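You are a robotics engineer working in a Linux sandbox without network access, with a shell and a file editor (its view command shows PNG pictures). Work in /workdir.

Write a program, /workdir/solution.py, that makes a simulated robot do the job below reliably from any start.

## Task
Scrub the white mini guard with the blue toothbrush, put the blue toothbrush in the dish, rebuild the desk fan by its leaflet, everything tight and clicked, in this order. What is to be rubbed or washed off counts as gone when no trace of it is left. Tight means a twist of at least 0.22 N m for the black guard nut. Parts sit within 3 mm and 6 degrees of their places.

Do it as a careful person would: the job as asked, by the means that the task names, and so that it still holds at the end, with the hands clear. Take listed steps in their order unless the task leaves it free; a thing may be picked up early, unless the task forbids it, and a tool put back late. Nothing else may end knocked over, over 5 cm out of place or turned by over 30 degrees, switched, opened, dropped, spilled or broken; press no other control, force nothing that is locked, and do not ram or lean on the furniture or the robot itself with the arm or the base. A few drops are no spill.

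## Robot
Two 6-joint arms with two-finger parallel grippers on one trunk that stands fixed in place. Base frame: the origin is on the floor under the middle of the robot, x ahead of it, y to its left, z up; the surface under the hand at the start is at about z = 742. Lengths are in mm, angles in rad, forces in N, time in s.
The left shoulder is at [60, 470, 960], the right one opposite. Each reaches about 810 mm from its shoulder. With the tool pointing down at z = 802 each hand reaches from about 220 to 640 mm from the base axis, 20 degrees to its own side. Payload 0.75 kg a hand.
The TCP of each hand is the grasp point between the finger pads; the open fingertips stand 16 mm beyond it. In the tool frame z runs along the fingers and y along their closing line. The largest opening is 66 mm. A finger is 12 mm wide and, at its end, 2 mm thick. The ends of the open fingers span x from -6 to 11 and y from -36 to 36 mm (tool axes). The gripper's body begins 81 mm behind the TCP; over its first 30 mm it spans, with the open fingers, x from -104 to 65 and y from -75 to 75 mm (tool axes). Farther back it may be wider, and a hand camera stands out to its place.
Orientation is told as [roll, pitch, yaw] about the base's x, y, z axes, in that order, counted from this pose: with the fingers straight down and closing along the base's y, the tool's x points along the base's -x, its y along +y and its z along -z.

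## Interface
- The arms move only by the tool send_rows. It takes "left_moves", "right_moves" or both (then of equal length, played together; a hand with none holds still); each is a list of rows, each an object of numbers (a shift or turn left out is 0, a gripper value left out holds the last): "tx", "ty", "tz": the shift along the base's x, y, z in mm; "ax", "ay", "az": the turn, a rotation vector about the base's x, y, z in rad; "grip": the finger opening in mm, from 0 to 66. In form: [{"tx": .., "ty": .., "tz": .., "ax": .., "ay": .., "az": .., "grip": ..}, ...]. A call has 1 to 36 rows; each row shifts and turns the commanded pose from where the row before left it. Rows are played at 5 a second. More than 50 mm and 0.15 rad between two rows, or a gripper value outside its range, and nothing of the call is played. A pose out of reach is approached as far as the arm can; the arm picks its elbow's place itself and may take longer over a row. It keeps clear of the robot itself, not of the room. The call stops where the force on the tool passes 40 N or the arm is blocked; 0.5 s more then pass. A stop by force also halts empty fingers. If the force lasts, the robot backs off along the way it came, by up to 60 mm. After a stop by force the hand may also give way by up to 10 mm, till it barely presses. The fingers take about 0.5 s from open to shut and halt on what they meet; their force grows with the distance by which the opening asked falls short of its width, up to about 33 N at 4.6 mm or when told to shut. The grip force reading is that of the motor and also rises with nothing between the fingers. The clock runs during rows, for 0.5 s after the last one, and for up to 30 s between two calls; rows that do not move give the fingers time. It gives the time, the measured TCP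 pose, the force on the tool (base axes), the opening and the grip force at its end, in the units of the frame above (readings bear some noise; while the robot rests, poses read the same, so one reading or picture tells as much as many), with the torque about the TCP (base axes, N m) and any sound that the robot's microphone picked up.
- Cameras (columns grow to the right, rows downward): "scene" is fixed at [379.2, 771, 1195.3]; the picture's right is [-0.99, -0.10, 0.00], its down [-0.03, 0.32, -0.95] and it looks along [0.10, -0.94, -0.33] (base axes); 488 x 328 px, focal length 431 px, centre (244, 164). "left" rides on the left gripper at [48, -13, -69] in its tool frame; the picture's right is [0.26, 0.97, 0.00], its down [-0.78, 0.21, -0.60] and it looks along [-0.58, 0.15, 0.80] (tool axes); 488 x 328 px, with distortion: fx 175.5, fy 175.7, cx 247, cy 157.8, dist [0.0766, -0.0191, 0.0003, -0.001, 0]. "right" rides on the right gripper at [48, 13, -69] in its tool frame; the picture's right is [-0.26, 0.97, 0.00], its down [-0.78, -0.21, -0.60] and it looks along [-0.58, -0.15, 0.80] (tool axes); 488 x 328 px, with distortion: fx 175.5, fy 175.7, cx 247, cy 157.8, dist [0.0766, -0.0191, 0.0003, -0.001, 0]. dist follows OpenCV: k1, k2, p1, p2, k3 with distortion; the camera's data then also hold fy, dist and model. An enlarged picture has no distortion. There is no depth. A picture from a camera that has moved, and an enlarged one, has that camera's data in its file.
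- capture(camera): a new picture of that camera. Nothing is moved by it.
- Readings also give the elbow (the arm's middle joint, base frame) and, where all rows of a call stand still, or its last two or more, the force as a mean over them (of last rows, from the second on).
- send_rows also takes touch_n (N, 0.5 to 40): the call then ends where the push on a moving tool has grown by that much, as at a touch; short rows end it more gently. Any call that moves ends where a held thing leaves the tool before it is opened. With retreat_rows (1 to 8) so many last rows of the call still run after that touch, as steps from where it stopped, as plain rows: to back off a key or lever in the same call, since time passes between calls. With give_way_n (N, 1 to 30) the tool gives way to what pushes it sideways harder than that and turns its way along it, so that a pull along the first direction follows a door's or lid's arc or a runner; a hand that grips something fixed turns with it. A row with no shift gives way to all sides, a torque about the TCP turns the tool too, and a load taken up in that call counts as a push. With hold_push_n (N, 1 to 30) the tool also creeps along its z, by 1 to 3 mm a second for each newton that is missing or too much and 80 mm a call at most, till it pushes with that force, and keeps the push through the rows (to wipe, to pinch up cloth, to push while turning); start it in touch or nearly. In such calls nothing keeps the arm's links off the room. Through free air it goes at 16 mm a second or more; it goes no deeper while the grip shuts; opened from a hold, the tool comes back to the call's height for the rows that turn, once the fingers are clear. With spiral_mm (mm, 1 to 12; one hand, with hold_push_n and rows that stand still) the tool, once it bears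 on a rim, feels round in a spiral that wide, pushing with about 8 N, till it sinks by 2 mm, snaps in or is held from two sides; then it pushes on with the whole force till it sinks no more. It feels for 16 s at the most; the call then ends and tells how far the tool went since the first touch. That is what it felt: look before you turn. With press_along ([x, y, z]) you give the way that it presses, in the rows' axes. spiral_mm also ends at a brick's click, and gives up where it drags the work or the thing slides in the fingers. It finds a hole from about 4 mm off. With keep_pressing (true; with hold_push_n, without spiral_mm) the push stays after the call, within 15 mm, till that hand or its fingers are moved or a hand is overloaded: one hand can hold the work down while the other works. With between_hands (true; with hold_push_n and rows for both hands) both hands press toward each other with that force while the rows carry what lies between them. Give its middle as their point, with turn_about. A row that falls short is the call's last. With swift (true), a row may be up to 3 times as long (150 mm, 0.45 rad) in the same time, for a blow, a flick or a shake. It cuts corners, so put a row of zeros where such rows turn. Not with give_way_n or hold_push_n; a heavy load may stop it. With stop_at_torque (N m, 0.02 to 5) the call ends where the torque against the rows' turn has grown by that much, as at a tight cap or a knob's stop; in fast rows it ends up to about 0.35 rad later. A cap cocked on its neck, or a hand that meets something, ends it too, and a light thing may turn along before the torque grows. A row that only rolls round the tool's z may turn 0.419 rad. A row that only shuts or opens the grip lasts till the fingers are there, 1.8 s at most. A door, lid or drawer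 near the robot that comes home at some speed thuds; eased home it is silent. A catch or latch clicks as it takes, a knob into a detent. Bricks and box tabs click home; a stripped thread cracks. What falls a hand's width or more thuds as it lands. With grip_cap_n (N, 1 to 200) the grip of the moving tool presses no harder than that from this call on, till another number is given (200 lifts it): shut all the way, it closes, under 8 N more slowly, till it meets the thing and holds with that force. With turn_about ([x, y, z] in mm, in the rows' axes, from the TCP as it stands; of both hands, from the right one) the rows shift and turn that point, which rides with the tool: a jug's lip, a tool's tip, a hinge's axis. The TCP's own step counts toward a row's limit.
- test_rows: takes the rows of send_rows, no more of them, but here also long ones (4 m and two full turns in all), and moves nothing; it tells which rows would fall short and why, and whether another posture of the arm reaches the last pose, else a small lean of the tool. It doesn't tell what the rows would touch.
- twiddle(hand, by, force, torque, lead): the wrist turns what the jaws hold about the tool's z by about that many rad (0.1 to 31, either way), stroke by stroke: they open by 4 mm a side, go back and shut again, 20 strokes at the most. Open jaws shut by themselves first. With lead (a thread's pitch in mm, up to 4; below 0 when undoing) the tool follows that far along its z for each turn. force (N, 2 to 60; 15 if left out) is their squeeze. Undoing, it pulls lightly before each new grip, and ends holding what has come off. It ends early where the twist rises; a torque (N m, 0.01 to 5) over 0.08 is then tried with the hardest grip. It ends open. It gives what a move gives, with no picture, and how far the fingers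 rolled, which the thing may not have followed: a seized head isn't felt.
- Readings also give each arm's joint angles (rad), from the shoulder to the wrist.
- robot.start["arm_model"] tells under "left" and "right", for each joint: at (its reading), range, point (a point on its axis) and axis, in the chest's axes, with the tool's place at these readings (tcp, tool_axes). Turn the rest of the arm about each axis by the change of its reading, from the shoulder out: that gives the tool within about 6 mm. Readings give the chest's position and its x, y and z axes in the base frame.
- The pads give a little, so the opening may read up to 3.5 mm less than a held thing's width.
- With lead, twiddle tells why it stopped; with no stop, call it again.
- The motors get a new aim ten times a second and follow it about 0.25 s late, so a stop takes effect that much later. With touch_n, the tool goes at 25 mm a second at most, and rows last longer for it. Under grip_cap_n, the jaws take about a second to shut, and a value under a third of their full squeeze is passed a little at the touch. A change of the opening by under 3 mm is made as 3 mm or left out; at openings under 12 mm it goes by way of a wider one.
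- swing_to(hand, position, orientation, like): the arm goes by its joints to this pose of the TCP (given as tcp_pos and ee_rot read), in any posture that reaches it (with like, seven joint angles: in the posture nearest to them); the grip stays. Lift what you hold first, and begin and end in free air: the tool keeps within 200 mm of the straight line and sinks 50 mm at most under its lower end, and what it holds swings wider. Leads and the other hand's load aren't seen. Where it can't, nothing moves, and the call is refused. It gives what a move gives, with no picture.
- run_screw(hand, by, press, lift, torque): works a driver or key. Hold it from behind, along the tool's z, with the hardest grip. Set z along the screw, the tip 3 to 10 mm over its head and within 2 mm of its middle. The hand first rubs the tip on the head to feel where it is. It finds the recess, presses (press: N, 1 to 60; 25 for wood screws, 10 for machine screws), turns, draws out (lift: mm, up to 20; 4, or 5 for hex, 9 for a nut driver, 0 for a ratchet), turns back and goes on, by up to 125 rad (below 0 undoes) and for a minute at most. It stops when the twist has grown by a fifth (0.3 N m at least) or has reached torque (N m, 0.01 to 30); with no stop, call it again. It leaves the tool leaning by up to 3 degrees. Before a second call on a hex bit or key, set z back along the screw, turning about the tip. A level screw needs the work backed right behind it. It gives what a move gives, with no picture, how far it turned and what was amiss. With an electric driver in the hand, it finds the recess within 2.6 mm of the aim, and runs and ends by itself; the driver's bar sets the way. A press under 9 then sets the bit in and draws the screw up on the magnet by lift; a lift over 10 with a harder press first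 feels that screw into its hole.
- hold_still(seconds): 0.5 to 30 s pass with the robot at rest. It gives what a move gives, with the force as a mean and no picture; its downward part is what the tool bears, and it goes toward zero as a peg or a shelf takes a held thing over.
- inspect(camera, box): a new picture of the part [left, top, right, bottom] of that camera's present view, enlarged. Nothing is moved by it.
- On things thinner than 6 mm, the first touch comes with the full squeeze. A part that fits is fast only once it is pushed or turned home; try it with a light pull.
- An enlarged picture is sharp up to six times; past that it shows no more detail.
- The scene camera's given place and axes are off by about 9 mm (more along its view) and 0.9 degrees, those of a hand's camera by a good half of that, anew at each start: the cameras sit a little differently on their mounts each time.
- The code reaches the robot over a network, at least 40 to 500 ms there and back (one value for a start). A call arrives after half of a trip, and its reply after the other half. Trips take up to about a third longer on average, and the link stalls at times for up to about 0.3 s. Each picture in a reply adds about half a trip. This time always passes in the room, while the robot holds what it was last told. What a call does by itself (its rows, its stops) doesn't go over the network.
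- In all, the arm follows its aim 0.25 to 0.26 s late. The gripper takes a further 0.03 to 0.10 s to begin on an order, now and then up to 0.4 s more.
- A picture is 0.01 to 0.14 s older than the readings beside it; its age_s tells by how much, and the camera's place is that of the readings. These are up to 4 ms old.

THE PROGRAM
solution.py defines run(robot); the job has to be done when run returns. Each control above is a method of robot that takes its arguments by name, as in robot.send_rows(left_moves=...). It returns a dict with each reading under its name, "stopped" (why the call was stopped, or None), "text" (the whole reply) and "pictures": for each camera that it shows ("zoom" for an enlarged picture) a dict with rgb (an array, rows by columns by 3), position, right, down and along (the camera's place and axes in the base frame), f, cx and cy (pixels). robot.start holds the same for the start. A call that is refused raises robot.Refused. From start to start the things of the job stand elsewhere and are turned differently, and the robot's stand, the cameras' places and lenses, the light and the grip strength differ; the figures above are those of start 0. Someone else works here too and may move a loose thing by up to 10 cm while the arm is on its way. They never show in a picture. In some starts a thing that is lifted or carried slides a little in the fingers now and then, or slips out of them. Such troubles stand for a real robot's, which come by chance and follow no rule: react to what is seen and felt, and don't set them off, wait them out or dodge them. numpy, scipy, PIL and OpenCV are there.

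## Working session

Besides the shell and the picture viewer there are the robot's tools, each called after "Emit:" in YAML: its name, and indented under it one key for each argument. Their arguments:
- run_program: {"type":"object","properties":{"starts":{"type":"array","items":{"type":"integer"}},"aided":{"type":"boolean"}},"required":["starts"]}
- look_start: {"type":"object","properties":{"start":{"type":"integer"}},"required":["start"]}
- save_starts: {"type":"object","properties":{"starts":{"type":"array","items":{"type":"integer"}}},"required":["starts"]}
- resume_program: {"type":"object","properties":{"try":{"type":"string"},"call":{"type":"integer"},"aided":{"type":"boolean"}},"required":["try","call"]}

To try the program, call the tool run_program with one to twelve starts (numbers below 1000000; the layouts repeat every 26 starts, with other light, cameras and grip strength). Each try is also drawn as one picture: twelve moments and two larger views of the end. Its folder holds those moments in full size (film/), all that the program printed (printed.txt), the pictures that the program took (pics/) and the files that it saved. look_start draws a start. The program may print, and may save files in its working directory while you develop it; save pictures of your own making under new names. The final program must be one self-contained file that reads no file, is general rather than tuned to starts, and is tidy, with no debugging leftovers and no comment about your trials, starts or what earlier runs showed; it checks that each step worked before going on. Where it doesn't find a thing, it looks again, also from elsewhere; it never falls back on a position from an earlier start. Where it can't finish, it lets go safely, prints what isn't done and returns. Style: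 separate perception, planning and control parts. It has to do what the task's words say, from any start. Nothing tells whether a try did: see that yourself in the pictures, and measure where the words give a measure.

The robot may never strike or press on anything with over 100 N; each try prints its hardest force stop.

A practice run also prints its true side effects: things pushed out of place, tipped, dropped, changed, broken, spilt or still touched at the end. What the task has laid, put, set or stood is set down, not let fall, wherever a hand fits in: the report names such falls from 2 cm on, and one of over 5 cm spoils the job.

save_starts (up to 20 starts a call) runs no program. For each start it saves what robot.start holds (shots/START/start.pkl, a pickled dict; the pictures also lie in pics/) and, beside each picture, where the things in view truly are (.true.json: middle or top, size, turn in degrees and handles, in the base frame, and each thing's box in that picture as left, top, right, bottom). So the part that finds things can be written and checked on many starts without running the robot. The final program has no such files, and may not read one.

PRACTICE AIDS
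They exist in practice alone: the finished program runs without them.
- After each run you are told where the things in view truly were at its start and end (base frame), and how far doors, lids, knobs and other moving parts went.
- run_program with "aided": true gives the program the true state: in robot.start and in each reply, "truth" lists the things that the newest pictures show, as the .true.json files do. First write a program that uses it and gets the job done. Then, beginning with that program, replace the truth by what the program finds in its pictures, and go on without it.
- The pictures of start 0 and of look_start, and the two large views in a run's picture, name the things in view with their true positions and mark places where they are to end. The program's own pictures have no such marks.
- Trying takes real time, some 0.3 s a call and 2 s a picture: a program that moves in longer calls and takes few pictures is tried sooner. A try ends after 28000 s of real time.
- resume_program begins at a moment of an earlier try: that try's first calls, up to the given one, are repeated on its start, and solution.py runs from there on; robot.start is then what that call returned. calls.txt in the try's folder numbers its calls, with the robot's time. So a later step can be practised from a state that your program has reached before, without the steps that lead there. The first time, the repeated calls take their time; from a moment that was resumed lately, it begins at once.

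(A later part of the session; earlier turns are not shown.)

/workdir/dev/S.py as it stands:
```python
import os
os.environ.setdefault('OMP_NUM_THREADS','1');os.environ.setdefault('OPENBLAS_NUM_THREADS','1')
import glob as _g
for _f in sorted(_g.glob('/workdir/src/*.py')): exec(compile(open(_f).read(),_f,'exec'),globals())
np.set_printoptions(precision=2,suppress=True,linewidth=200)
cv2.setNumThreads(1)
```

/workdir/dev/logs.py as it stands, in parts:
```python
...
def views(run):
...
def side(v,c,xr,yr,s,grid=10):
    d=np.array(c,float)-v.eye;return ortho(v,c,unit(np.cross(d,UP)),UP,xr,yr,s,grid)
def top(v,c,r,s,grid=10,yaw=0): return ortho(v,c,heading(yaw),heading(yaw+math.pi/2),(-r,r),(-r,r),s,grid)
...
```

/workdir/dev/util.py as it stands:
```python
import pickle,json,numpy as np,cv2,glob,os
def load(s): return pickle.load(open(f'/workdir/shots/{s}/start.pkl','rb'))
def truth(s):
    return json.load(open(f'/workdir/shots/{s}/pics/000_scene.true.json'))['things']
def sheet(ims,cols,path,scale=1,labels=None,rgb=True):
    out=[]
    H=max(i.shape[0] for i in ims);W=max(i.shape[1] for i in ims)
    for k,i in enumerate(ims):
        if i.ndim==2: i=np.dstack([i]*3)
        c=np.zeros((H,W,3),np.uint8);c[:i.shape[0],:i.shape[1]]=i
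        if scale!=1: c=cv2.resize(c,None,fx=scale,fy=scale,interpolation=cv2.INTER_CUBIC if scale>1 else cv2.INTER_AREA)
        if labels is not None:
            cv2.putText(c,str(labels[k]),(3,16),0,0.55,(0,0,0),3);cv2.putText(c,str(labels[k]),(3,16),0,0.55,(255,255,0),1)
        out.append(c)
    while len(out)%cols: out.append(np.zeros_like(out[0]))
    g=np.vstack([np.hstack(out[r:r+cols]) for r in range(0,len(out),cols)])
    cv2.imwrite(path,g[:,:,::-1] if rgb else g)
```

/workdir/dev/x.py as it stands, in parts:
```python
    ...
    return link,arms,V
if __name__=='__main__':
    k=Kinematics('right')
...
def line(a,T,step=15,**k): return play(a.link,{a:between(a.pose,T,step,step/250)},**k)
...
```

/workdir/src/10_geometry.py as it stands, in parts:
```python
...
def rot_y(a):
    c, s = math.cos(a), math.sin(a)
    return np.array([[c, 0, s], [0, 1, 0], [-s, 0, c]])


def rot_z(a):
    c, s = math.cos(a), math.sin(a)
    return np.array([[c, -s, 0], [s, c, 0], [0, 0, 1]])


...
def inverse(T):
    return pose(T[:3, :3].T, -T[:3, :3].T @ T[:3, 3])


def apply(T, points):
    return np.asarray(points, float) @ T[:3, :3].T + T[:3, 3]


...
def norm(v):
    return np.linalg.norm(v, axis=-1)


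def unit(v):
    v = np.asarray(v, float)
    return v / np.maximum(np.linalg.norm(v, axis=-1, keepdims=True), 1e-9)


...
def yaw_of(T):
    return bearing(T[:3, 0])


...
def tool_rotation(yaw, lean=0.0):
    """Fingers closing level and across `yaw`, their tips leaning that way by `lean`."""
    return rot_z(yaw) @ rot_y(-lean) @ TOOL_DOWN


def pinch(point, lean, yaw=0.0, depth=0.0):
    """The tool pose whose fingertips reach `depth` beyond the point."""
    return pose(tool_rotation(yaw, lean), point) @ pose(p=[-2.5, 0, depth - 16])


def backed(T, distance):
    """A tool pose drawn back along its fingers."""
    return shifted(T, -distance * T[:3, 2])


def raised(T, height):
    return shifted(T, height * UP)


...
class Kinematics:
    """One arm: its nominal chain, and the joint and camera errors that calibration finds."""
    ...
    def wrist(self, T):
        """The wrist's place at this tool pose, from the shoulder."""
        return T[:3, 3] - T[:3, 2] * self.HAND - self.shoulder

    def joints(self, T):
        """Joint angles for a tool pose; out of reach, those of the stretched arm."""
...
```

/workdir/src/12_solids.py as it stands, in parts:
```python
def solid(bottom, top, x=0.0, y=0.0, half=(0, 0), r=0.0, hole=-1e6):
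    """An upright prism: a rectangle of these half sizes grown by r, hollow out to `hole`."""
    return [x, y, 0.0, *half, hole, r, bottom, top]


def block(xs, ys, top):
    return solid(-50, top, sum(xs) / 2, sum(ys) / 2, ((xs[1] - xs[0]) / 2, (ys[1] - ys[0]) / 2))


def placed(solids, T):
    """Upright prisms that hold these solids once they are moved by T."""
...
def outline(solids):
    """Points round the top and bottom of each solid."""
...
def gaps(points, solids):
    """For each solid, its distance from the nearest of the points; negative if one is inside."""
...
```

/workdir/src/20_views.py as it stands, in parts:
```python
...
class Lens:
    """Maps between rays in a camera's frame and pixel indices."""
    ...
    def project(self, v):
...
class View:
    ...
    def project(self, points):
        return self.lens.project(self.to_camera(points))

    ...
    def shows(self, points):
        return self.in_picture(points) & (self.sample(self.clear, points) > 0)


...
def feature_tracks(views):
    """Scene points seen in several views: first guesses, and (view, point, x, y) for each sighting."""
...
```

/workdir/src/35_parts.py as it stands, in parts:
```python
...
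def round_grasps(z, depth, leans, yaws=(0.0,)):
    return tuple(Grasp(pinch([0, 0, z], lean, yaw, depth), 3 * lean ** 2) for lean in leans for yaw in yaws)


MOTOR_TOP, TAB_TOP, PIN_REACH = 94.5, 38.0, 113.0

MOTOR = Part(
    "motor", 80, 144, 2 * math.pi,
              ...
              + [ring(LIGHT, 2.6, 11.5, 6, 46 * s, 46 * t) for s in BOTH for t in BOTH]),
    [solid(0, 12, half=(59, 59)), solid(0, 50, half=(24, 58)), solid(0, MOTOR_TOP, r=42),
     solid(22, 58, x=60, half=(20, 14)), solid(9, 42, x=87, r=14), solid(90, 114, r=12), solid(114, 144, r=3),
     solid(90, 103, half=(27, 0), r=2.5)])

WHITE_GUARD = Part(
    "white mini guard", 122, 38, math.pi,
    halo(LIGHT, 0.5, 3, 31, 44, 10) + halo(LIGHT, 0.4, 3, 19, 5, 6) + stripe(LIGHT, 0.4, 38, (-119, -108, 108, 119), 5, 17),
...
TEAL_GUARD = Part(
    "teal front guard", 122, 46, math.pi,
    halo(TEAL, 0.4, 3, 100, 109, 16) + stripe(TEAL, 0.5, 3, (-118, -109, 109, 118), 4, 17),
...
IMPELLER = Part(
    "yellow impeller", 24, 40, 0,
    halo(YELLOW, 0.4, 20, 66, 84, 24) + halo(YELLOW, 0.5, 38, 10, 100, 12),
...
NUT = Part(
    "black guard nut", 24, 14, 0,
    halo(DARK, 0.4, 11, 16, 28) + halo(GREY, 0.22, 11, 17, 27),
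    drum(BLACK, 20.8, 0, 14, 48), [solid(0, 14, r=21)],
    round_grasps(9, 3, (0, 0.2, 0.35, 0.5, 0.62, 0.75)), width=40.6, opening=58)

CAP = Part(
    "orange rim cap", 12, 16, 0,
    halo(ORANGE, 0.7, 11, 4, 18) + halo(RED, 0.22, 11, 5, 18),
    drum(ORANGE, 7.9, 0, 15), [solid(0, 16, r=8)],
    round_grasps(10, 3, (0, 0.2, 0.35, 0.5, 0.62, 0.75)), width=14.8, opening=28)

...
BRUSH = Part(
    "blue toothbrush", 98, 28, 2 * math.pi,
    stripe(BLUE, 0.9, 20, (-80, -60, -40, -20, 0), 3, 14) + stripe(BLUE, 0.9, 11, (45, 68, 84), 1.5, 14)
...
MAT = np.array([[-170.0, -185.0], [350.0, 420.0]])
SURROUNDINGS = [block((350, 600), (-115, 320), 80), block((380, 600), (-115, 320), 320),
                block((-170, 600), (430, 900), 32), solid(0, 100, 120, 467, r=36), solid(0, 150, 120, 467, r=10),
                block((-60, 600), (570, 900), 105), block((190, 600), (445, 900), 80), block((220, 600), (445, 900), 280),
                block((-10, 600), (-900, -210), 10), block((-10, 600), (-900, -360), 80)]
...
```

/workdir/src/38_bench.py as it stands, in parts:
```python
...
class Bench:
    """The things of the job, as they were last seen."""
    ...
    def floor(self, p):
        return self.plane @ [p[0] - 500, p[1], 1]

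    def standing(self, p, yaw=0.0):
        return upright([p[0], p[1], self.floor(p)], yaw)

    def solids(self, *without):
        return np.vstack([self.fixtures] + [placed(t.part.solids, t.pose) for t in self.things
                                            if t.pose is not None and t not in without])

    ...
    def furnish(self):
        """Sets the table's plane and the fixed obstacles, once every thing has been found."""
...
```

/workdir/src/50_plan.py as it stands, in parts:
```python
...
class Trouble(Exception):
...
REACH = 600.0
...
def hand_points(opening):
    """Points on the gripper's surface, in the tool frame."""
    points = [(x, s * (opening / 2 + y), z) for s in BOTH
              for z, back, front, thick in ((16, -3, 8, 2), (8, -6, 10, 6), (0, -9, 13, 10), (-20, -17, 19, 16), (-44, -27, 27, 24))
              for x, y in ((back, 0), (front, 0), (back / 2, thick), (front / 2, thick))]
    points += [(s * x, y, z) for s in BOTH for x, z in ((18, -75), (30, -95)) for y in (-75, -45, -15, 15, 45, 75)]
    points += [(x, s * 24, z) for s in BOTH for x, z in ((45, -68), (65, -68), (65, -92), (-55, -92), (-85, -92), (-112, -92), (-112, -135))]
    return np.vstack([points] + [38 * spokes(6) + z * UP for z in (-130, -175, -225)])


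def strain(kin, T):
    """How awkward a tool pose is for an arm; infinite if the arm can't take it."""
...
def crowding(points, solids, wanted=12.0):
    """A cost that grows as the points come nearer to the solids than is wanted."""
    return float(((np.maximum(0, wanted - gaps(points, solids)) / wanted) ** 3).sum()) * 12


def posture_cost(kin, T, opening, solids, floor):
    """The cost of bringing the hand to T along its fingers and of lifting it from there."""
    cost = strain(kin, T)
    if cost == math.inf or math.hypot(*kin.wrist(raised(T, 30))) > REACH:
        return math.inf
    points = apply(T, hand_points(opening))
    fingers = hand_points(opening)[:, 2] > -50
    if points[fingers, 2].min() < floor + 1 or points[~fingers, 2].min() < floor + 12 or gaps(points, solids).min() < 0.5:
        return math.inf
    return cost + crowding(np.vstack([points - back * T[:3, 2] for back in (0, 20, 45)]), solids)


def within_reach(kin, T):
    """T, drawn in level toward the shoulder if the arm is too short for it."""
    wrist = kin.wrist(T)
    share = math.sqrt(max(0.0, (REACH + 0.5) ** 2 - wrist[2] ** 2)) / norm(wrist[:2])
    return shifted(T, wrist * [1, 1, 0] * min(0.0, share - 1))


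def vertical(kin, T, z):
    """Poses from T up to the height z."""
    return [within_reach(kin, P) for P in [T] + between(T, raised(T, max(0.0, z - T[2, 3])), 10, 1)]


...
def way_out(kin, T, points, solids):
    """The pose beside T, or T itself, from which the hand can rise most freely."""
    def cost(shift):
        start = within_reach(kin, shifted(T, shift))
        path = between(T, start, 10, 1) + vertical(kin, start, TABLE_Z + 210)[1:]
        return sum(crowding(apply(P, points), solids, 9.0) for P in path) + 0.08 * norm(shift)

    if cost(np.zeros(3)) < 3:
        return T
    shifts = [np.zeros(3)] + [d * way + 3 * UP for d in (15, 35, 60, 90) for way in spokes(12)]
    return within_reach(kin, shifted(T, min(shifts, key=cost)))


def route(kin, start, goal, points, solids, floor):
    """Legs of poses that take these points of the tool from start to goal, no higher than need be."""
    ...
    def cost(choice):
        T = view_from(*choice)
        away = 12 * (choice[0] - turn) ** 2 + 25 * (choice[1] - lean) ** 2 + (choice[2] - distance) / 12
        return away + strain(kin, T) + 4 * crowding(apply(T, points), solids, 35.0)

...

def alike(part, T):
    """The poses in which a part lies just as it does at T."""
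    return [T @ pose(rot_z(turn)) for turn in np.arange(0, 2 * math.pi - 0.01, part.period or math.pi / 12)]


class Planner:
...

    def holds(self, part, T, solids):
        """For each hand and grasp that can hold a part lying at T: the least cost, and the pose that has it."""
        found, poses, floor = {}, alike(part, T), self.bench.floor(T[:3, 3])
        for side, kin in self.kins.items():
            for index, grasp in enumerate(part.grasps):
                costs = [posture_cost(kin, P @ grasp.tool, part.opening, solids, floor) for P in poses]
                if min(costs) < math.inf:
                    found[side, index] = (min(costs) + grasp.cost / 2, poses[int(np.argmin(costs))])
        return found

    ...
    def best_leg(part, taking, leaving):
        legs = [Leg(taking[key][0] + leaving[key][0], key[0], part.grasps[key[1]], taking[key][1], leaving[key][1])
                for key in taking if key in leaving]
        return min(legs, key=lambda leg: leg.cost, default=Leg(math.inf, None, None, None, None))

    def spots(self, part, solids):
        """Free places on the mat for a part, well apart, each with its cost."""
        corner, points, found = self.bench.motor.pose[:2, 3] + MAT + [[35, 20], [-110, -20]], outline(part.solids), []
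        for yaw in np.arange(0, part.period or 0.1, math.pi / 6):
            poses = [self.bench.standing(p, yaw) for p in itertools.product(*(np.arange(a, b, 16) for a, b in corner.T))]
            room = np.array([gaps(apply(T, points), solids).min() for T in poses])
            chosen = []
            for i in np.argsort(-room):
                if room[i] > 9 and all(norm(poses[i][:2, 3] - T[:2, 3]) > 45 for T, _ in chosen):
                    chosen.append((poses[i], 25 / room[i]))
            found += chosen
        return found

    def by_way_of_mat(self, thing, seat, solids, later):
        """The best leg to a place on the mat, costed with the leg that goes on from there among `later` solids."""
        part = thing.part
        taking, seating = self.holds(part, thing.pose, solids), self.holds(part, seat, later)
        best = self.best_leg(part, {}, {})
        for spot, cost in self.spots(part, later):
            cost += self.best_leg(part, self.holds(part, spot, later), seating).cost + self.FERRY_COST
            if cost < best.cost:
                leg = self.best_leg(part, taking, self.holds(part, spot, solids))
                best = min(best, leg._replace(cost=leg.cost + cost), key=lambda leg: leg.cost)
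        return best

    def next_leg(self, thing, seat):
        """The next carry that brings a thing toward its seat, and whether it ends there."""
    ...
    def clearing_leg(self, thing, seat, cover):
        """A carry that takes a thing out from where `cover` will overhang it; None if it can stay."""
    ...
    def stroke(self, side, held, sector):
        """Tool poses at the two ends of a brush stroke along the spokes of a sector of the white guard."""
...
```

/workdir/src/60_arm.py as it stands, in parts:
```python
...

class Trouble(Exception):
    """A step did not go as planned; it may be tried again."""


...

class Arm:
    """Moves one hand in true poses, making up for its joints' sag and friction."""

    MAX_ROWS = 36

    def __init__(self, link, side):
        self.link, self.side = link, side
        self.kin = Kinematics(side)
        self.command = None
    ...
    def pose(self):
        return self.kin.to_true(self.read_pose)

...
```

```bash
cd /workdir && python3 - <<'E'
s=open('src/60_arm.py').read()
i=s.index("class Trouble");j=s.index("class Arm")
open('src/60_arm.py','w').write(s[:i]+s[j:])
E
cd dev; cat > plantest.py <<'E'
from logs import *
import sys,time
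def layout(s):
    T={}
    for d in (s,s+26):
      for f in glob.glob(f'/workdir/shots/{d}/pics/000_*.true.json'):
        for t in json.load(open(f))['things']:
            if 'centre' in t and all(norm(np.subtract(t['centre'][:2],o[:2]))>8 for o in T.get(t['name'],[])): T.setdefault(t['name'],[]).append((*t['centre'][:2],math.radians(t.get('yaw',0))))
    b=Bench();te=T['teal front guard'][0];d=T.get('dish',[(te[0]-350,te[1]-10,0)])[0];S=lambda t,a=0:b.standing(t,t[2]+a)
    b.motor.pose=b.standing([d[0]+120,d[1]+25]);b.dish.pose=b.standing(d,math.pi/2);b.teal.pose=S(te,math.pi/2);b.white.pose=S(T['white mini guard'][0],math.pi/2)
    b.brush.pose=S(T['blue toothbrush'][0],math.pi);b.impeller.pose=S(T['yellow impeller'][0]);b.nut.pose=S(T['black guard nut'][0])
    for c,t in zip(b.caps,T['orange rim cap']+[(497,-85,0)]): c.pose=S(t)
    b.furnish();return b
if __name__=='__main__':
  K={h:Kinematics(h) for h in SIDES};PARK={h:pose(tool_rotation(0),[290,-440*K[h].sign,1000]) for h in SIDES}
  for s in map(int,sys.argv[1:]):
    b=layout(s);P=Planner(b,K);M=raised(b.motor.pose,MOTOR_TOP);t0=time.time();out=[]
    def do(t,leg,tag):
        k=K[leg.side];g=leg.grasp.tool;pts=np.vstack([hand_points(t.part.width),apply(inverse(g),outline(t.part.solids))])
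        r0=route(k,PARK[leg.side],backed(leg.start@g,45),hand_points(t.part.opening),b.solids(),742)
        r=route(k,leg.start@g,raised(leg.end@g,20),pts,b.solids(t),742);room=min(gaps(apply(T,pts),b.solids(t)).min() for l in r for T in l)
        out.append(f"{tag}{leg.side[0].upper()}{leg.cost:.0f}/{math.acos(-g[2,2]):.1f}/z{max(T[2,3] for l in r for T in l)-742:.0f}"+(f'/room{room:.0f}' if room<5 and t is not b.brush else '')+('/side' if len(r)>3 else '')+(f'@{leg.end[0,3]-M[0,3]:.0f},{leg.end[1,3]-M[1,3]:.0f}' if leg.end[2,3]<750 and t is not b.brush else ''));t.pose=leg.end
    try:
        sc=[P.stroke('left',HEAD_GRASP.tool,k)[0] for k in range(8)];out.append('scrub%.0f'%max(sc))
        do(b.brush,P.next_leg(b.brush,b.dish.pose@pose(rot_y(-.07),[0,0,-3]))[0],'B')
        cover=np.vstack([placed(WHITE_GUARD.solids,M),placed(TEAL_GUARD.solids,raised(M,38))])
        seats={b.white:M,b.nut:raised(M,10),b.impeller:raised(M,21),b.teal:raised(M,38),b.caps[0]:M@pose(p=[113,0,42]),b.caps[1]:M@pose(p=[-113,0,42])}
        for t in (*b.caps,b.nut):
            leg=P.clearing_leg(t,seats[t],cover)
            if leg: do(t,leg,'x'+t.part.name[-3])
        for t,S in seats.items():
            for i in range(4):
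                leg,fin=P.next_leg(t,S);do(t,leg,dict(w='W',b='N',y='I',t='T',o='C')[t.part.name[0]])
                if fin: break
    except Trouble as e: out.append('TROUBLE '+str(e))
    print(s,*out,'%.0fs'%(time.time()-t0),flush=True)
E
(python3 plantest.py $(seq 0 12) > /tmp/p1 2>&1 & python3 plantest.py $(seq 13 25) > /tmp/p2 2>&1; wait); cat /tmp/p1 /tmp/p2
```

```text
0 scrub6 BR7/0.8/z199/side xcR10/0.2/z113@121,-149 xcR10/0.0/z53@-119,139 WR0/0.4/z212 NL34/0.6/z201/room3/side@-71,187 NR0/0.0/z202 IL12/0.8/z72@9,203 IR1/0.4/z223 TR2/0.5/z233 CR3/0.2/z203 CR2/0.0/z203 14s
1 scrub5 BR7/0.8/z199/side xcR14/0.0/z53@121,-149 WR0/0.4/z212 NL5/0.5/z202 IL2/0.7/z222 TR4/0.7/z232 CR7/0.4/z203 CR6/0.8/z201 4s
2 scrub5 BR6/0.8/z199/side xcL14/0.2/z53@-135,155 xcR10/0.2/z53@121,-133 WL1/0.4/z212 NL3/0.6/z201 IL2/0.7/z222 TR5/0.9/z231/side CR7/0.4/z218 CR3/0.0/z218 7s
3 scrub7 BR6/0.8/z199/side xcL20/0.2/z98@-135,155 xcR11/0.2/z98@-119,-165 WL0/0.4/z212 NL2/0.5/z202 IL2/0.7/z222 TR27/0.8/z232/side CR12/0.5/z218 CR3/0.0/z203 22s
4 scrub5 BR6/0.8/z199/side xcL20/0.0/z68@-103,123 WL0/0.4/z212 NL2/0.5/z202 IL1/0.6/z223 TR5/0.9/z231/side CR12/0.5/z218 CL4/0.5/z218 7s
5 scrub10 BR7/0.8/z199/side xcR11/0.0/z68@-135,155 xcR10/0.2/z113@137,-149 WR0/0.4/z212 TROUBLE no hand can bring the black guard nut to its place 10s
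6 scrub5 BR6/0.8/z199/side xcL15/0.2/z68@-135,139 xcR10/0.0/z68@121,-149 WR0/0.4/z212 NL3/0.6/z201 IL2/0.7/z222 TR5/0.8/z232/room-3/side CR7/0.4/z218 CR2/0.0/z218 6s
7 scrub15 BR7/0.8/z199/side xcR19/0.2/z113@121,-149 WR0/0.4/z212 NL8/0.0/z82@-135,219 NR1/0.2/z202 IL13/0.9/z71@-135,203 IR0/0.2/z223 TR5/0.7/z232/side CR6/0.4/z203 TROUBLE no hand can bring the orange rim cap to its place 13s
8 scrub5 TROUBLE no hand can bring the blue toothbrush to its place 2s
9 scrub5 BR7/0.8/z199/side xcL14/0.2/z53@-135,155 xcR10/0.0/z68@121,-149 WR0/0.4/z212 NL3/0.6/z201 IL2/0.7/z222 TR4/0.7/z232 CR7/0.4/z218 CR2/0.0/z218 5s
10 scrub11 BR7/0.8/z199/side xcR10/0.0/z53@137,-149 WR0/0.4/z212 NL26/0.4/z172/room1/side@-135,203 NR0/0.0/z202 IL12/0.8/z72@-39,203 IR0/0.2/z223 TR2/0.5/z233 CL10/0.0/z53@-103,219 CR3/0.2/z218 CR2/0.0/z218 14s
11 scrub5 TROUBLE no hand can bring the blue toothbrush to its place 2s
12 scrub6 BR6/0.8/z199/side xcL15/0.2/z68@-135,139 xcL13/0.4/z113@-135,187 WL0/0.4/z212 NL3/0.6/z201 IL2/0.7/z222 TR4/0.7/z232 CR7/0.4/z218 CR4/0.4/z203 6s
13 scrub5 TROUBLE no hand can bring the blue toothbrush to its place 2s
14 scrub6 BR7/0.8/z199/side xcR15/0.2/z113@121,-149 xcR12/0.4/z203@73,-165 WR1/0.4/z212 NL11/0.6/z66@-71,187 NR0/0.0/z202 IL11/0.7/z72@-55,203 IR0/0.2/z223 TR2/0.5/z233 CR3/0.2/z203 CR2/0.0/z218 14s
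15 scrub5 TROUBLE no hand can bring the blue toothbrush to its place 2s
16 scrub5 TROUBLE no hand can bring the blue toothbrush to its place 2s
17 scrub5 BR6/0.8/z199/side xcL21/0.2/z68@-135,139 xcL12/0.2/z53@105,187 WL1/0.5/z213 NL2/0.5/z202 IL2/0.7/z222 TR27/0.8/z232/side CR13/0.5/z218 CL4/0.4/z218 19s
18 scrub6 BR7/0.8/z199/side xcR11/0.4/z98@153,-149 xcR10/0.0/z53@-135,155 WR0/0.4/z212 TROUBLE no hand can bring the black guard nut to its place 9s
19 scrub5 BR6/0.8/z199/side xcR10/0.0/z68@121,-149 WR0/0.4/z212 NL4/0.6/z201 IL2/0.7/z222 TR4/0.7/z232 CL17/0.6/z97@-135,187 CR7/0.4/z218 CR2/0.0/z218 7s
20 scrub5 TROUBLE no hand can bring the blue toothbrush to its place 2s
21 scrub5 BR7/0.8/z199/side WR0/0.4/z212 NL3/0.6/z201 IL2/0.7/z222 TR4/0.7/z232 CL23/0.8/z171@-135,187 CR7/0.4/z218 TROUBLE no hand can bring the orange rim cap to its place 13s
22 scrub6 TROUBLE no hand can bring the blue toothbrush to its place 2s
23 scrub5 BR7/0.8/z199/side xcR15/0.2/z53@121,-149 xcR11/0.0/z143@-135,123 WR0/0.4/z212 NL6/0.6/z201 IL2/0.7/z222 TR4/0.7/z232 CR7/0.4/z203 CR3/0.0/z203 5s
24 scrub5 BR6/0.8/z199/side xcL12/0.5/z53@-135,139 WL0/0.4/z212 NL3/0.6/z201 IL2/0.7/z222 TR4/0.7/z232 CL17/0.0/z203@-119,219 CR8/0.4/z218 CR3/0.0/z203 7s
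25 scrub5 BR6/0.8/z199/side xcR15/0.2/z203@121,-149 xcL11/0.2/z53@-135,139 WR0/0.4/z212 NL3/0.6/z201 IL2/0.7/z222 TR4/0.8/z232/side CR7/0.4/z203 CR3/0.0/z203 6s
```

```bash
cd /workdir/dev; cat > an16.py <<'E'
from plantest import *
k=Kinematics('right')
for s in (0,8,11,15,20,22):
    b=layout(s)
    for lean in (.3,.45,.6,.75):
        T=b.brush.pose@pinch([-46,0,20.5],lean);print(s,lean,k.joints(T),'%.1f'%strain(k,T),end=' | ')
        T=b.brush.pose@pinch([-46,0,20.5],-lean,math.pi);print(k.joints(T)[3:],'%.1f'%strain(k,T))
V,K,L=views('015_start5');pts,si=feature_tracks(V[1::2]);p=pts-[447.5,-196.5,742.5]
for nm,m in (('fan',(p[:,0]>345)&(abs(p[:,1]-100)<220)),('other',(p[:,0]>190)&(p[:,1]>440))):
    q=p[m&(p[:,2]>10)];print(nm,len(q),q[np.argsort(q[:,2])][::max(1,len(q)//8)].round().tolist())
R=np.array([567.5,271,742.5]);W=sorted([v for v in V if v.shows((R+np.outer([0,140],UP))[None]).all()],key=lambda v:unit(v.eye-R)[2])[:3]
sheet([side(v,R,(-60,60),(-30,170),2,20) for v in W],3,'../v/a.png')
E
python3 an16.py
```

```text
0 0.3 [ 0.39  0.37  2.17 -0.28  0.32  0.56] 0.7 | [-0.3   0.31 -2.57] 1.7
0 0.45 [ 0.42  0.36  2.28 -1.08  0.16  1.38] inf | [-1.17  0.16 -1.67] inf
0 0.6 [ 0.45  0.37  2.38 -2.27  0.27  2.59] 2.9 | [-2.31  0.28 -0.51] 1.8
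0 0.75 [ 0.49  0.41  2.46 -2.57  0.51  2.93] 2.3 | [-2.58  0.53 -0.2 ] 1.0
8 0.3 [ 0.75  0.42  2.07 -0.51  0.54  1.45] 0.4 | [-0.52  0.54 -1.67] 0.5
8 0.45 [ 0.82  0.43  2.13 -0.87  0.53  1.85] 0.6 | [-0.88  0.53 -1.27] 0.4
8 0.6 [ 0.9   0.45  2.18 -1.18  0.6   2.21] 0.9 | [-1.19  0.6  -0.9 ] 0.3
8 0.75 [ 0.97  0.5   2.21 -1.4   0.72  2.49] 1.2 | [-1.41  0.72 -0.63] 0.4
11 0.3 [ 0.58  0.34  2.24 -0.51  0.35  1.06] 0.6 | [-0.53  0.34 -2.05] 1.2
11 0.45 [ 0.64  0.33  2.34 -1.19  0.29  1.79] 1.6 | [-1.23  0.29 -1.3 ] 1.4
11 0.6 [ 0.71  0.35  2.42 -1.81  0.4   2.46] 1.6 | [-1.84  0.4  -0.64] 0.8
11 0.75 [ 0.78  0.41  2.48 -2.08  0.59  2.81] 1.8 | [-2.1   0.6  -0.31] 0.7
15 0.3 [ 0.63  0.33  2.26 -0.5   0.34  1.03] 0.7 | [-0.53  0.33 -2.08] 1.3
15 0.45 [ 0.68  0.32  2.35 -1.23  0.28  1.8 ] 1.7 | [-1.28  0.28 -1.28] 1.5
15 0.6 [ 0.75  0.34  2.43 -1.87  0.39  2.5 ] 1.7 | [-1.9   0.4  -0.61] 0.8
15 0.75 [ 0.81  0.4   2.5  -2.14  0.59  2.84] 1.9 | [-2.15  0.6  -0.28] 0.7
20 0.3 [ 0.7   0.37  2.18 -0.55  0.47  1.39] 0.4 | [-0.56  0.46 -1.73] 0.5
20 0.45 [ 0.78  0.37  2.25 -0.98  0.45  1.87] 0.7 | [-1.    0.45 -1.24] 0.4
20 0.6 [ 0.86  0.4   2.3  -1.36  0.53  2.31] 1.1 | [-1.37  0.53 -0.8 ] 0.4
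20 0.75 [ 0.94  0.45  2.34 -1.59  0.67  2.61] 1.4 | [-1.6   0.67 -0.51] 0.4
22 0.3 [ 0.44  0.28  2.36 -0.49  0.26  0.89] 1.3 | [-0.52  0.25 -2.22] 2.0
22 0.45 [ 0.49  0.27  2.46 -1.55  0.2   1.98] inf | [-1.62  0.2  -1.08] 2.3
22 0.6 [ 0.55  0.3   2.55 -2.24  0.37  2.72] 2.2 | [-2.27  0.39 -0.38] 1.1
22 0.75 [ 0.61  0.37  2.61 -2.43  0.62  2.99] 2.2 | [-2.44  0.64 -0.13] 0.9
fan 261 [[358.0, 174.0, 10.0], [371.0, 40.0, 42.0], [383.0, -41.0, 60.0], [395.0, 60.0, 80.0], [408.0, -42.0, 103.0], [417.0, 203.0, 121.0], [436.0, 79.0, 154.0], [453.0, 211.0, 178.0], [483.0, 0.0, 234.0]]
other 180 [[203.0, 455.0, 11.0], [230.0, 502.0, 41.0], [233.0, 468.0, 57.0], [249.0, 490.0, 90.0], [263.0, 503.0, 109.0], [269.0, 617.0, 128.0], [288.0, 472.0, 153.0], [311.0, 503.0, 190.0], [333.0, 472.0, 231.0]]
```

View /workdir/v/a.png

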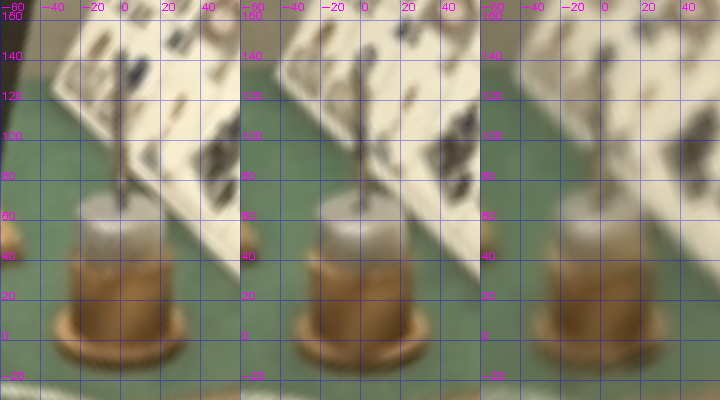

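```bash
cd /workdir/dev; cat > an16.py <<'E'
from logs import *
ims=[]
for s in (8,):
    p=load(s)['pictures']['scene'];im=cv2.resize(p['rgb'],None,fx=2,fy=2,interpolation=2);im=(255*(im/255)**.6).astype(np.uint8);R=np.array([p['right'],p['down'],p['along']]);Ls=Lens(p)
    pr=lambda X:tuple(((Ls.project(R@(np.array(X,float)-p['position']))+.5)*2).astype(int).tolist())
    for x,c in ((200,(255,0,0)),(160,(0,255,0))): cv2.line(im,pr([x,-570,833]),pr([x,300,833]),c,1)
    ims.append(im[200:,440:])
V,K,L=views('015_start5')
for X in ([190,-200,833],[190,100,833]):
  W=[v for v in V[0::2] if v.shows(np.array([[X]],float)).all()]
  ims+=[(255*(top(v,X,150,1.5,20)/255)**.6).astype(np.uint8) for v in W[:1]]
sheet(ims,3,'../v/a.png')
E
python3 an16.py
```

```text
(no output)
```

View /workdir/v/a.png

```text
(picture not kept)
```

```bash
cd /workdir && python3 - <<'E'
s=open('src/35_parts.py').read()
i=s.index("SURROUNDINGS =")
s=s[:i]+'''SURROUNDINGS = [block((foot + step, 600), ys, 1.75 * next_step)
                for foot, ys in ((348, (-112, 316)), (196, (447, 900)))
                for step, next_step in itertools.pairwise((0, 15, 35, 60, 85, 115, 160))]
SURROUNDINGS += [block((-170, 55), (432, 900), 30), solid(0, 9, 120, 467, r=35), solid(0, 68, 120, 467, r=27),
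                 solid(0, 150, 120, 467, r=12), block((-60, 600), (570, 900), 105),
                 block((-10, 600), (-900, -210), 10), block((-10, 600), (-900, -360), 80)]
ROBOT_STAND = block((-300, 182), (-700, 700), 835)


'''
open('src/35_parts.py','w').write(s)
s=open('src/50_plan.py').read()
s=s.replace("T[:2, 3]) > 45 for T, _ in chosen","T[:2, 3]) > 35 for T, _ in chosen")
s=s.replace('''    if cost(np.zeros(3)) < 3:
        return T
''','''    nearest = np.min([gaps(apply(P, points), solids) for P in vertical(kin, T, TABLE_Z + 210)], axis=0)
    if (nearest > np.minimum(gaps(apply(T, points), solids) - 1, 6)).all():
        return T
''').replace("+ 0.08 * norm(shift)","+ 0.02 * norm(shift)")
open('src/50_plan.py','w').write(s)
E
cd dev; (python3 plantest.py $(seq 0 12) > /tmp/p1 2>&1 & python3 plantest.py $(seq 13 25) > /tmp/p2 2>&1; wait); cat /tmp/p1 /tmp/p2 | sed 's#/z[0-9]*##g'
```

```text
0 scrub6 BR7/0.8 xcR10/0.2@121,-149 xcR10/0.0@-135,139 WR0/0.4 NL10/0.6@-71,171 NR0/0.0 IL11/0.8@9,219 IR0/0.4 TR2/0.5/side CR3/0.2 CR2/0.0 16s
1 scrub5 BR7/0.8 xcR14/0.0@121,-149 WR0/0.4 NL5/0.6 IL2/0.7 TR4/0.7/side CR7/0.4 CR6/0.8 5s
2 scrub5 BR6/0.8 xcL14/0.2@-135,155 xcR10/0.0@105,-165 WL1/0.4 NL3/0.6 IL2/0.7 TR5/0.9/side CR7/0.4 CR2/0.0 8s
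3 scrub7 BR6/0.8 xcL19/0.2@-135,155 xcR11/0.2@121,-165 WL0/0.4 NL2/0.5 IL2/0.7 TR27/0.8/side CR12/0.5 CR3/0.0 34s
4 scrub5 BR6/0.8 xcL19/0.0@-135,155 WL0/0.4 NL2/0.5 IL1/0.6 TR5/0.9/side CR12/0.5 CL4/0.5 10s
5 scrub10 BR7/0.8 xcR11/0.0@-135,155 xcR10/0.2@137,-149 WR0/0.4 TROUBLE no hand can bring the black guard nut to its place 13s
6 scrub5 BR6/0.8 xcL15/0.2@-135,139 xcR10/0.0@121,-149 WR0/0.4 NL3/0.6 IL2/0.7 TR5/0.8/room-3/side CR7/0.4 CR2/0.0 7s
7 scrub15 BR7/0.8 xcR19/0.2@121,-149 WR0/0.4 NL8/0.0@-135,235 NR1/0.2 IL13/0.9@-119,235 IR0/0.2 TR5/0.7/side CR6/0.4 TROUBLE no hand can bring the orange rim cap to its place 19s
8 scrub5 BR8/0.8 xcR11/0.2@121,-149 WL0/0.4 NL4/0.6 IL2/0.8 TR1/0.5/side CR3/0.2 TROUBLE no hand can bring the orange rim cap to its place 20s
9 scrub5 BR7/0.8 xcL14/0.2@-135,155 xcR10/0.0@121,-149 WR0/0.4 NL3/0.6 IL2/0.7 TR4/0.7/side CR7/0.4 CR2/0.0 8s
10 scrub11 BR7/0.8 xcR10/0.0@137,-149 WR0/0.4 NL11/0.6@-87,187 NR0/0.0 IL12/0.8@-39,203 IR0/0.2 TR2/0.5/side CL10/0.0@-119,235 CR3/0.2 CR2/0.0 20s
11 scrub5 BR7/0.8 xcL10/0.4@-135,155 WR0/0.4 NL4/0.6 IL2/0.8 TR1/0.5/side CL12/0.5@-87,187 CR3/0.2 CR2/0.0 14s
12 scrub6 BR6/0.8 xcL15/0.2@-135,139 xcL13/0.4@-135,187 WL0/0.4 NL3/0.6 IL2/0.7 TR4/0.7/side CR7/0.4 CR4/0.4 8s
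13 scrub5 BR7/0.8 xcR11/0.0@121,-149 xcR10/0.0@-135,155 WR0/0.4 NL5/0.6 IL2/0.8 TR1/0.5/side CR3/0.2 CR2/0.0 9s
14 scrub6 BR7/0.8 xcR15/0.2@121,-149 xcR12/0.4@73,-165 WR1/0.4 NL9/0.4@-135,203 NR0/0.0 IL11/0.7@-103,235 IR0/0.2 TR2/0.5/side CR3/0.2 CR2/0.0 18s
15 scrub5 BR7/0.8 xcR11/0.0@121,-149 WR0/0.4 NL4/0.6 IL2/0.8 TR1/0.5/side CR3/0.2 CL10/0.0@-119,187 CR2/0.0 12s
16 scrub5 BR7/0.8 xcR11/0.0@121,-149 WR0/0.4 NL4/0.6/side IL2/0.8 TR1/0.5/side CR3/0.2 CR7/0.5 8s
17 scrub5 BR6/0.8 xcL19/0.2@-135,139 xcL12/0.2@105,187 WL1/0.5 NL2/0.5 IL2/0.7 TR27/0.8/side CR12/0.5 CL4/0.4 27s
18 scrub6 BR7/0.8 xcR11/0.4@137,-149 xcR10/0.0@-135,155 WR0/0.4 NL11/0.5@-55,171 NR0/0.0 IL12/0.8@-7,235 IR1/0.4 TR2/0.5/side CR3/0.2 CR2/0.0 18s
19 scrub5 BR6/0.8 xcR10/0.0@121,-149 WR0/0.4 NL3/0.6 IL2/0.7 TR4/0.7/side CL17/0.6@-135,155 CR7/0.4 CR2/0.0 10s
20 scrub5 BR7/0.8 xcR22/0.5/room1@-135,155 WR0/0.4 NL4/0.6 IL2/0.8 TR1/0.5/side CL10/0.0@-55,187 CR3/0.2 CR2/0.0 13s
21 scrub5 BR7/0.8 WR0/0.4 NL3/0.6 IL2/0.7 TR4/0.7/side CL17/0.6@-135,203 CR7/0.4 TROUBLE no hand can bring the orange rim cap to its place 20s
22 scrub6 BR8/0.8 xcR10/0.2@121,-149 WR0/0.4 NR9/0.6/room3/side IL5/0.9 TR1/0.3/side CL10/0.4@-87,203 CR2/0.0 CR2/0.0 14s
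23 scrub5 BR7/0.8 xcR15/0.2@121,-149 xcR11/0.0@-135,123 WR0/0.4 NL3/0.6 IL2/0.7 TR4/0.7/side CR7/0.4 CR3/0.0 8s
24 scrub5 BR6/0.8 xcL12/0.5@-135,139 WL0/0.4 NL3/0.6 IL2/0.7 TR4/0.7/side CL15/0.2@-119,187 CR7/0.4 CR3/0.0 10s
25 scrub5 BR6/0.8 xcR15/0.2@121,-149 xcL11/0.2@-135,139 WR0/0.4 NL3/0.6 IL2/0.7 TR4/0.8/side CR7/0.4 CR3/0.0 8s
```

```bash
cd /workdir && python3 - <<'E'
s=open('src/50_plan.py').read()
s=s.replace("((45, -68), (65, -68), (65, -92), (-55, -92), (-85, -92), (-112, -92), (-112, -135))","((50, -68), (65, -79), (65, -95), (-55, -92), (-82, -92), (-106, -92), (-114, -135))")
open('src/50_plan.py','w').write(s)
E
cd dev; cat > an16.py <<'E'
from plantest import *
K={h:Kinematics(h) for h in SIDES}
for s,n in ((5,6),(7,7),(7,8),(8,8),(8,7),(21,7),(21,8)):
    b=layout(s);t=b.things[n];S=b.solids(t);R=[]
    for h,k in K.items():
      for lean in (-.3,-.15,0,.2,.35,.5,.62,.75):
        for yaw in np.arange(0,6.28,.13):
            T=t.pose@pinch([0,0,9.5],lean,yaw-yaw_of(t.pose),3)
            if strain(k,T)<99 and norm(k.wrist(raised(T,30)))<600:
                p=apply(T,hand_points(t.part.opening));g=gaps(p,S);i=g.argmin();j=np.argmin([gaps(x[None],S[i:i+1])[0] for x in p]);R.append((round(g.min(),1),h[0],lean,round(yaw,2),(S[i,:2]-b.motor.pose[:2,3]).round().tolist(),hand_points(t.part.opening)[j].round().tolist()))
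    print(s,t.part.name[-3:],t.pose[:2,3]-b.motor.pose[:2,3],*[' '.join(map(str,r)) for r in sorted(R)[::-1][:3]],sep=' | ')
E
python3 an16.py
```

```text
5 | nut | [82. 44.] | 0.5 r 0 3.9 [87.0, 0.0] [-17.0, 29.0, -20.0] | 0.5 r 0 0.65 [87.0, 0.0] [19.0, -29.0, -20.0] | -0.2 r 0 0.78 [0.0, 0.0] [50.0, 24.0, -68.0]
7 | cap | [66. 89.] | 9.3 r -0.15 3.38 [0.0, 0.0] [-82.0, 24.0, -92.0] | 6.2 r -0.15 4.68 [0.0, 0.0] [-82.0, -24.0, -92.0] | 4.7 r 0.35 5.72 [0.0, 0.0] [-18.0, -75.0, -75.0]
7 | cap | [97. 44.] | 4.5 r -0.15 4.16 [87.0, 0.0] [-17.0, 14.0, -20.0] | 3.8 r 0.2 1.17 [0.0, 0.0] [18.0, 75.0, -75.0] | 3.7 r -0.15 4.29 [60.0, 0.0] [-27.0, -14.0, -44.0]
8 | cap | [-66. -36.] | 1.0 r 0.2 0.0 [0.0, 0.0] [-3.0, 14.0, 16.0] | 0.9 r 0.75 0.0 [0.0, 0.0] [-3.0, 14.0, 16.0] | 0.8 r 0.62 0.0 [0.0, 0.0] [-3.0, 14.0, 16.0]
8 | cap | [ 96. -38.] | 13.6 r 0.62 1.56 [230.0, -15.0] [6.0, -24.0, 0.0] | 13.6 r 0.5 1.56 [230.0, -15.0] [-3.0, -20.0, 8.0] | 13.3 r 0.75 1.56 [230.0, -15.0] [6.0, -24.0, 0.0]
21 | cap | [236. 409.] | 20.2 l 0.75 0.78 [161.0, 358.0] [65.0, 24.0, -79.0] | 19.8 l 0.62 0.78 [428.0, 674.0] [-106.0, 24.0, -92.0] | 16.7 l 0.75 0.65 [120.0, 467.0] [18.0, 75.0, -75.0]
21 | cap | [93. 35.] | 8.5 l 0.75 5.07 [0.0, 0.0] [6.0, -24.0, 0.0] | -1.7 r -0.15 3.64 [0.0, 0.0] [-82.0, -24.0, -92.0] | -1.8 r 0.2 1.3 [0.0, 0.0] [18.0, 75.0, -75.0]
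```

```bash
cd /workdir && python3 - <<'E'
s=open('src/35_parts.py').read()
s=s.replace('''solid(0, 50, half=(24, 58)), solid(0, MOTOR_TOP, r=42),
     solid(22, 58, x=60, half=(20, 14)), solid(9, 42, x=87, r=14), solid(90, 114, r=12), solid(114, 144, r=3),
     solid(90, 103, half=(27, 0), r=2.5)])''','''solid(0, 66, half=(22, 57)), solid(0, MOTOR_TOP, r=42),
     solid(28, 56, 52, r=12.5), solid(20, 47, 70, r=12.5), solid(9, 37, 86, r=12.5),
     solid(90, 114, r=12), solid(114, 144, r=3), solid(90, 103, half=(27, 0), r=2.5)])''').replace("half=(59, 59)","half=(58, 58)")
s=s.replace("round_grasps(9, 3, (0, 0.2, 0.35, 0.5, 0.62, 0.75)), width=40.6, opening=58","round_grasps(9, 2.5, SMALL_LEANS), width=40.6, opening=53")
s=s.replace("round_grasps(10, 3, (0, 0.2, 0.35, 0.5, 0.62, 0.75)), width=14.8, opening=28","round_grasps(10.5, 3, SMALL_LEANS), width=14.8, opening=26")
s=s.replace("MOTOR_TOP, TAB_TOP, PIN_REACH = 94.5, 38.0, 113.0\n","MOTOR_TOP, TAB_TOP, PIN_REACH = 94.5, 38.0, 113.0\nSMALL_LEANS = (-0.15, 0, 0.15, 0.3, 0.45, 0.6, 0.75)\n")
open('src/35_parts.py','w').write(s)
s=open('src/50_plan.py').read()
i=s.index("def posture_cost");j=s.index("def within_reach")
s=s[:i]+'''def posture_cost(kin, T, opening, solids, floor):
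    """The cost of bringing the hand to T along its fingers and of lifting it from there."""
    if math.hypot(*(kin.wrist(T) + 25 * UP)) > REACH or (cost := strain(kin, T)) == math.inf:
        return math.inf
    points = apply(T, hand_points(opening))
    fingers = hand_points(opening)[:, 2] > -50
    if points[fingers, 2].min() < floor + 1 or points[~fingers, 2].min() < floor + 12:
        return math.inf
    tight = crowding(np.vstack([points, points - 30 * T[:3, 2]]), solids)
    return math.inf if tight > 12 and gaps(points, solids).min() < -0.5 else cost + tight


'''+s[j:]
s=s.replace('''def alike(part, T):
    """The poses in which a part lies just as it does at T."""
    return [T @ pose(rot_z(turn)) for turn in np.arange(0, 2 * math.pi - 0.01, part.period or math.pi / 12)]''','''def alike(part, T, count):
    """The poses in which a part lies just as it does at T; so many if it is round."""
    return [T @ pose(rot_z(turn)) for turn in np.arange(0, 2 * math.pi - 0.01, part.period or 2 * math.pi / count)]''')
s=s.replace("def holds(self, part, T, solids):","def holds(self, part, T, solids, yaws=60):").replace("alike(part, T), self.bench.floor(T[:3, 3])","alike(part, T, yaws), self.bench.floor(T[:3, 3])\n        solids = solids[gaps(apply(T, [50 * UP]), solids) < 160 + part.radius]")
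s=s.replace("self.holds(part, spot, later)","self.holds(part, spot, later, 16)").replace("self.holds(part, spot, solids)","self.holds(part, spot, solids, 16)")
s=s.replace('''            cost += self.best_leg(part, self.holds(part, spot, later, 16), seating).cost + self.FERRY_COST
            if cost < best.cost:
                leg = self.best_leg(part, taking, self.holds(part, spot, solids, 16))
''','''            onward = self.holds(part, spot, later, 16)
            cost += self.best_leg(part, onward, seating).cost + self.FERRY_COST
            if cost < best.cost:
                leg = self.best_leg(part, taking, onward if later is solids else self.holds(part, spot, solids, 16))
''')
open('src/50_plan.py','w').write(s)
E
cd dev; (python3 plantest.py 5 7 3 > /tmp/p1 2>&1 & python3 plantest.py 8 21 6 > /tmp/p2 2>&1; wait); cat /tmp/p1 /tmp/p2 | sed 's#/z[0-9]*##g'
```

```text
5 scrub8 BR7/0.8 xcR10/0.2@-135,155 xcR10/0.2@137,-149 WR0/0.4 NR53/0.2/room-7/side IL12/0.8@-7,235 IR1/0.4 TR2/0.5/side CR3/0.2 CR2/0.0 10s
7 scrub12 BR7/0.8 xcR15/0.2@121,-149 xcR15/0.2@-135,139 WR0/0.4 NL8/0.0@-135,235 NR0/0.2 IL13/0.9@-135,283 IR0/0.4 TR6/0.9/side CR5/0.3 CR2/0.0 7s
3 scrub7 BR6/0.8 xcL21/0.2@-135,155 xcR11/0.3@121,-165 WL0/0.4 NL2/0.5 IL2/0.7 TR9/0.9/side CR13/0.5 CR3/0.0 8s
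8 scrub5 BR8/0.8 xcR10/0.2@121,-149 xcR18/0.2/room1@185,-165 WL0/0.4 NL4/0.8 IL2/0.8 TR1/0.5/side CR2/0.2 CR2/0.0 7s
21 scrub5 BR7/0.8 xcL18/0.8@-103,139 WR0/0.4 NL3/0.6 IL2/0.7 TR4/0.9/side CL16/0.6@-135,187 CR6/0.3 CR4/0.2 7s
6 scrub5 BR6/0.8 xcL14/0.2@-135,139 xcR10/0.2@121,-149 WR0/0.4 NL3/0.6 IL2/0.7 TR6/0.8/room-2/side CR6/0.3 CR3/0.0 6s
```

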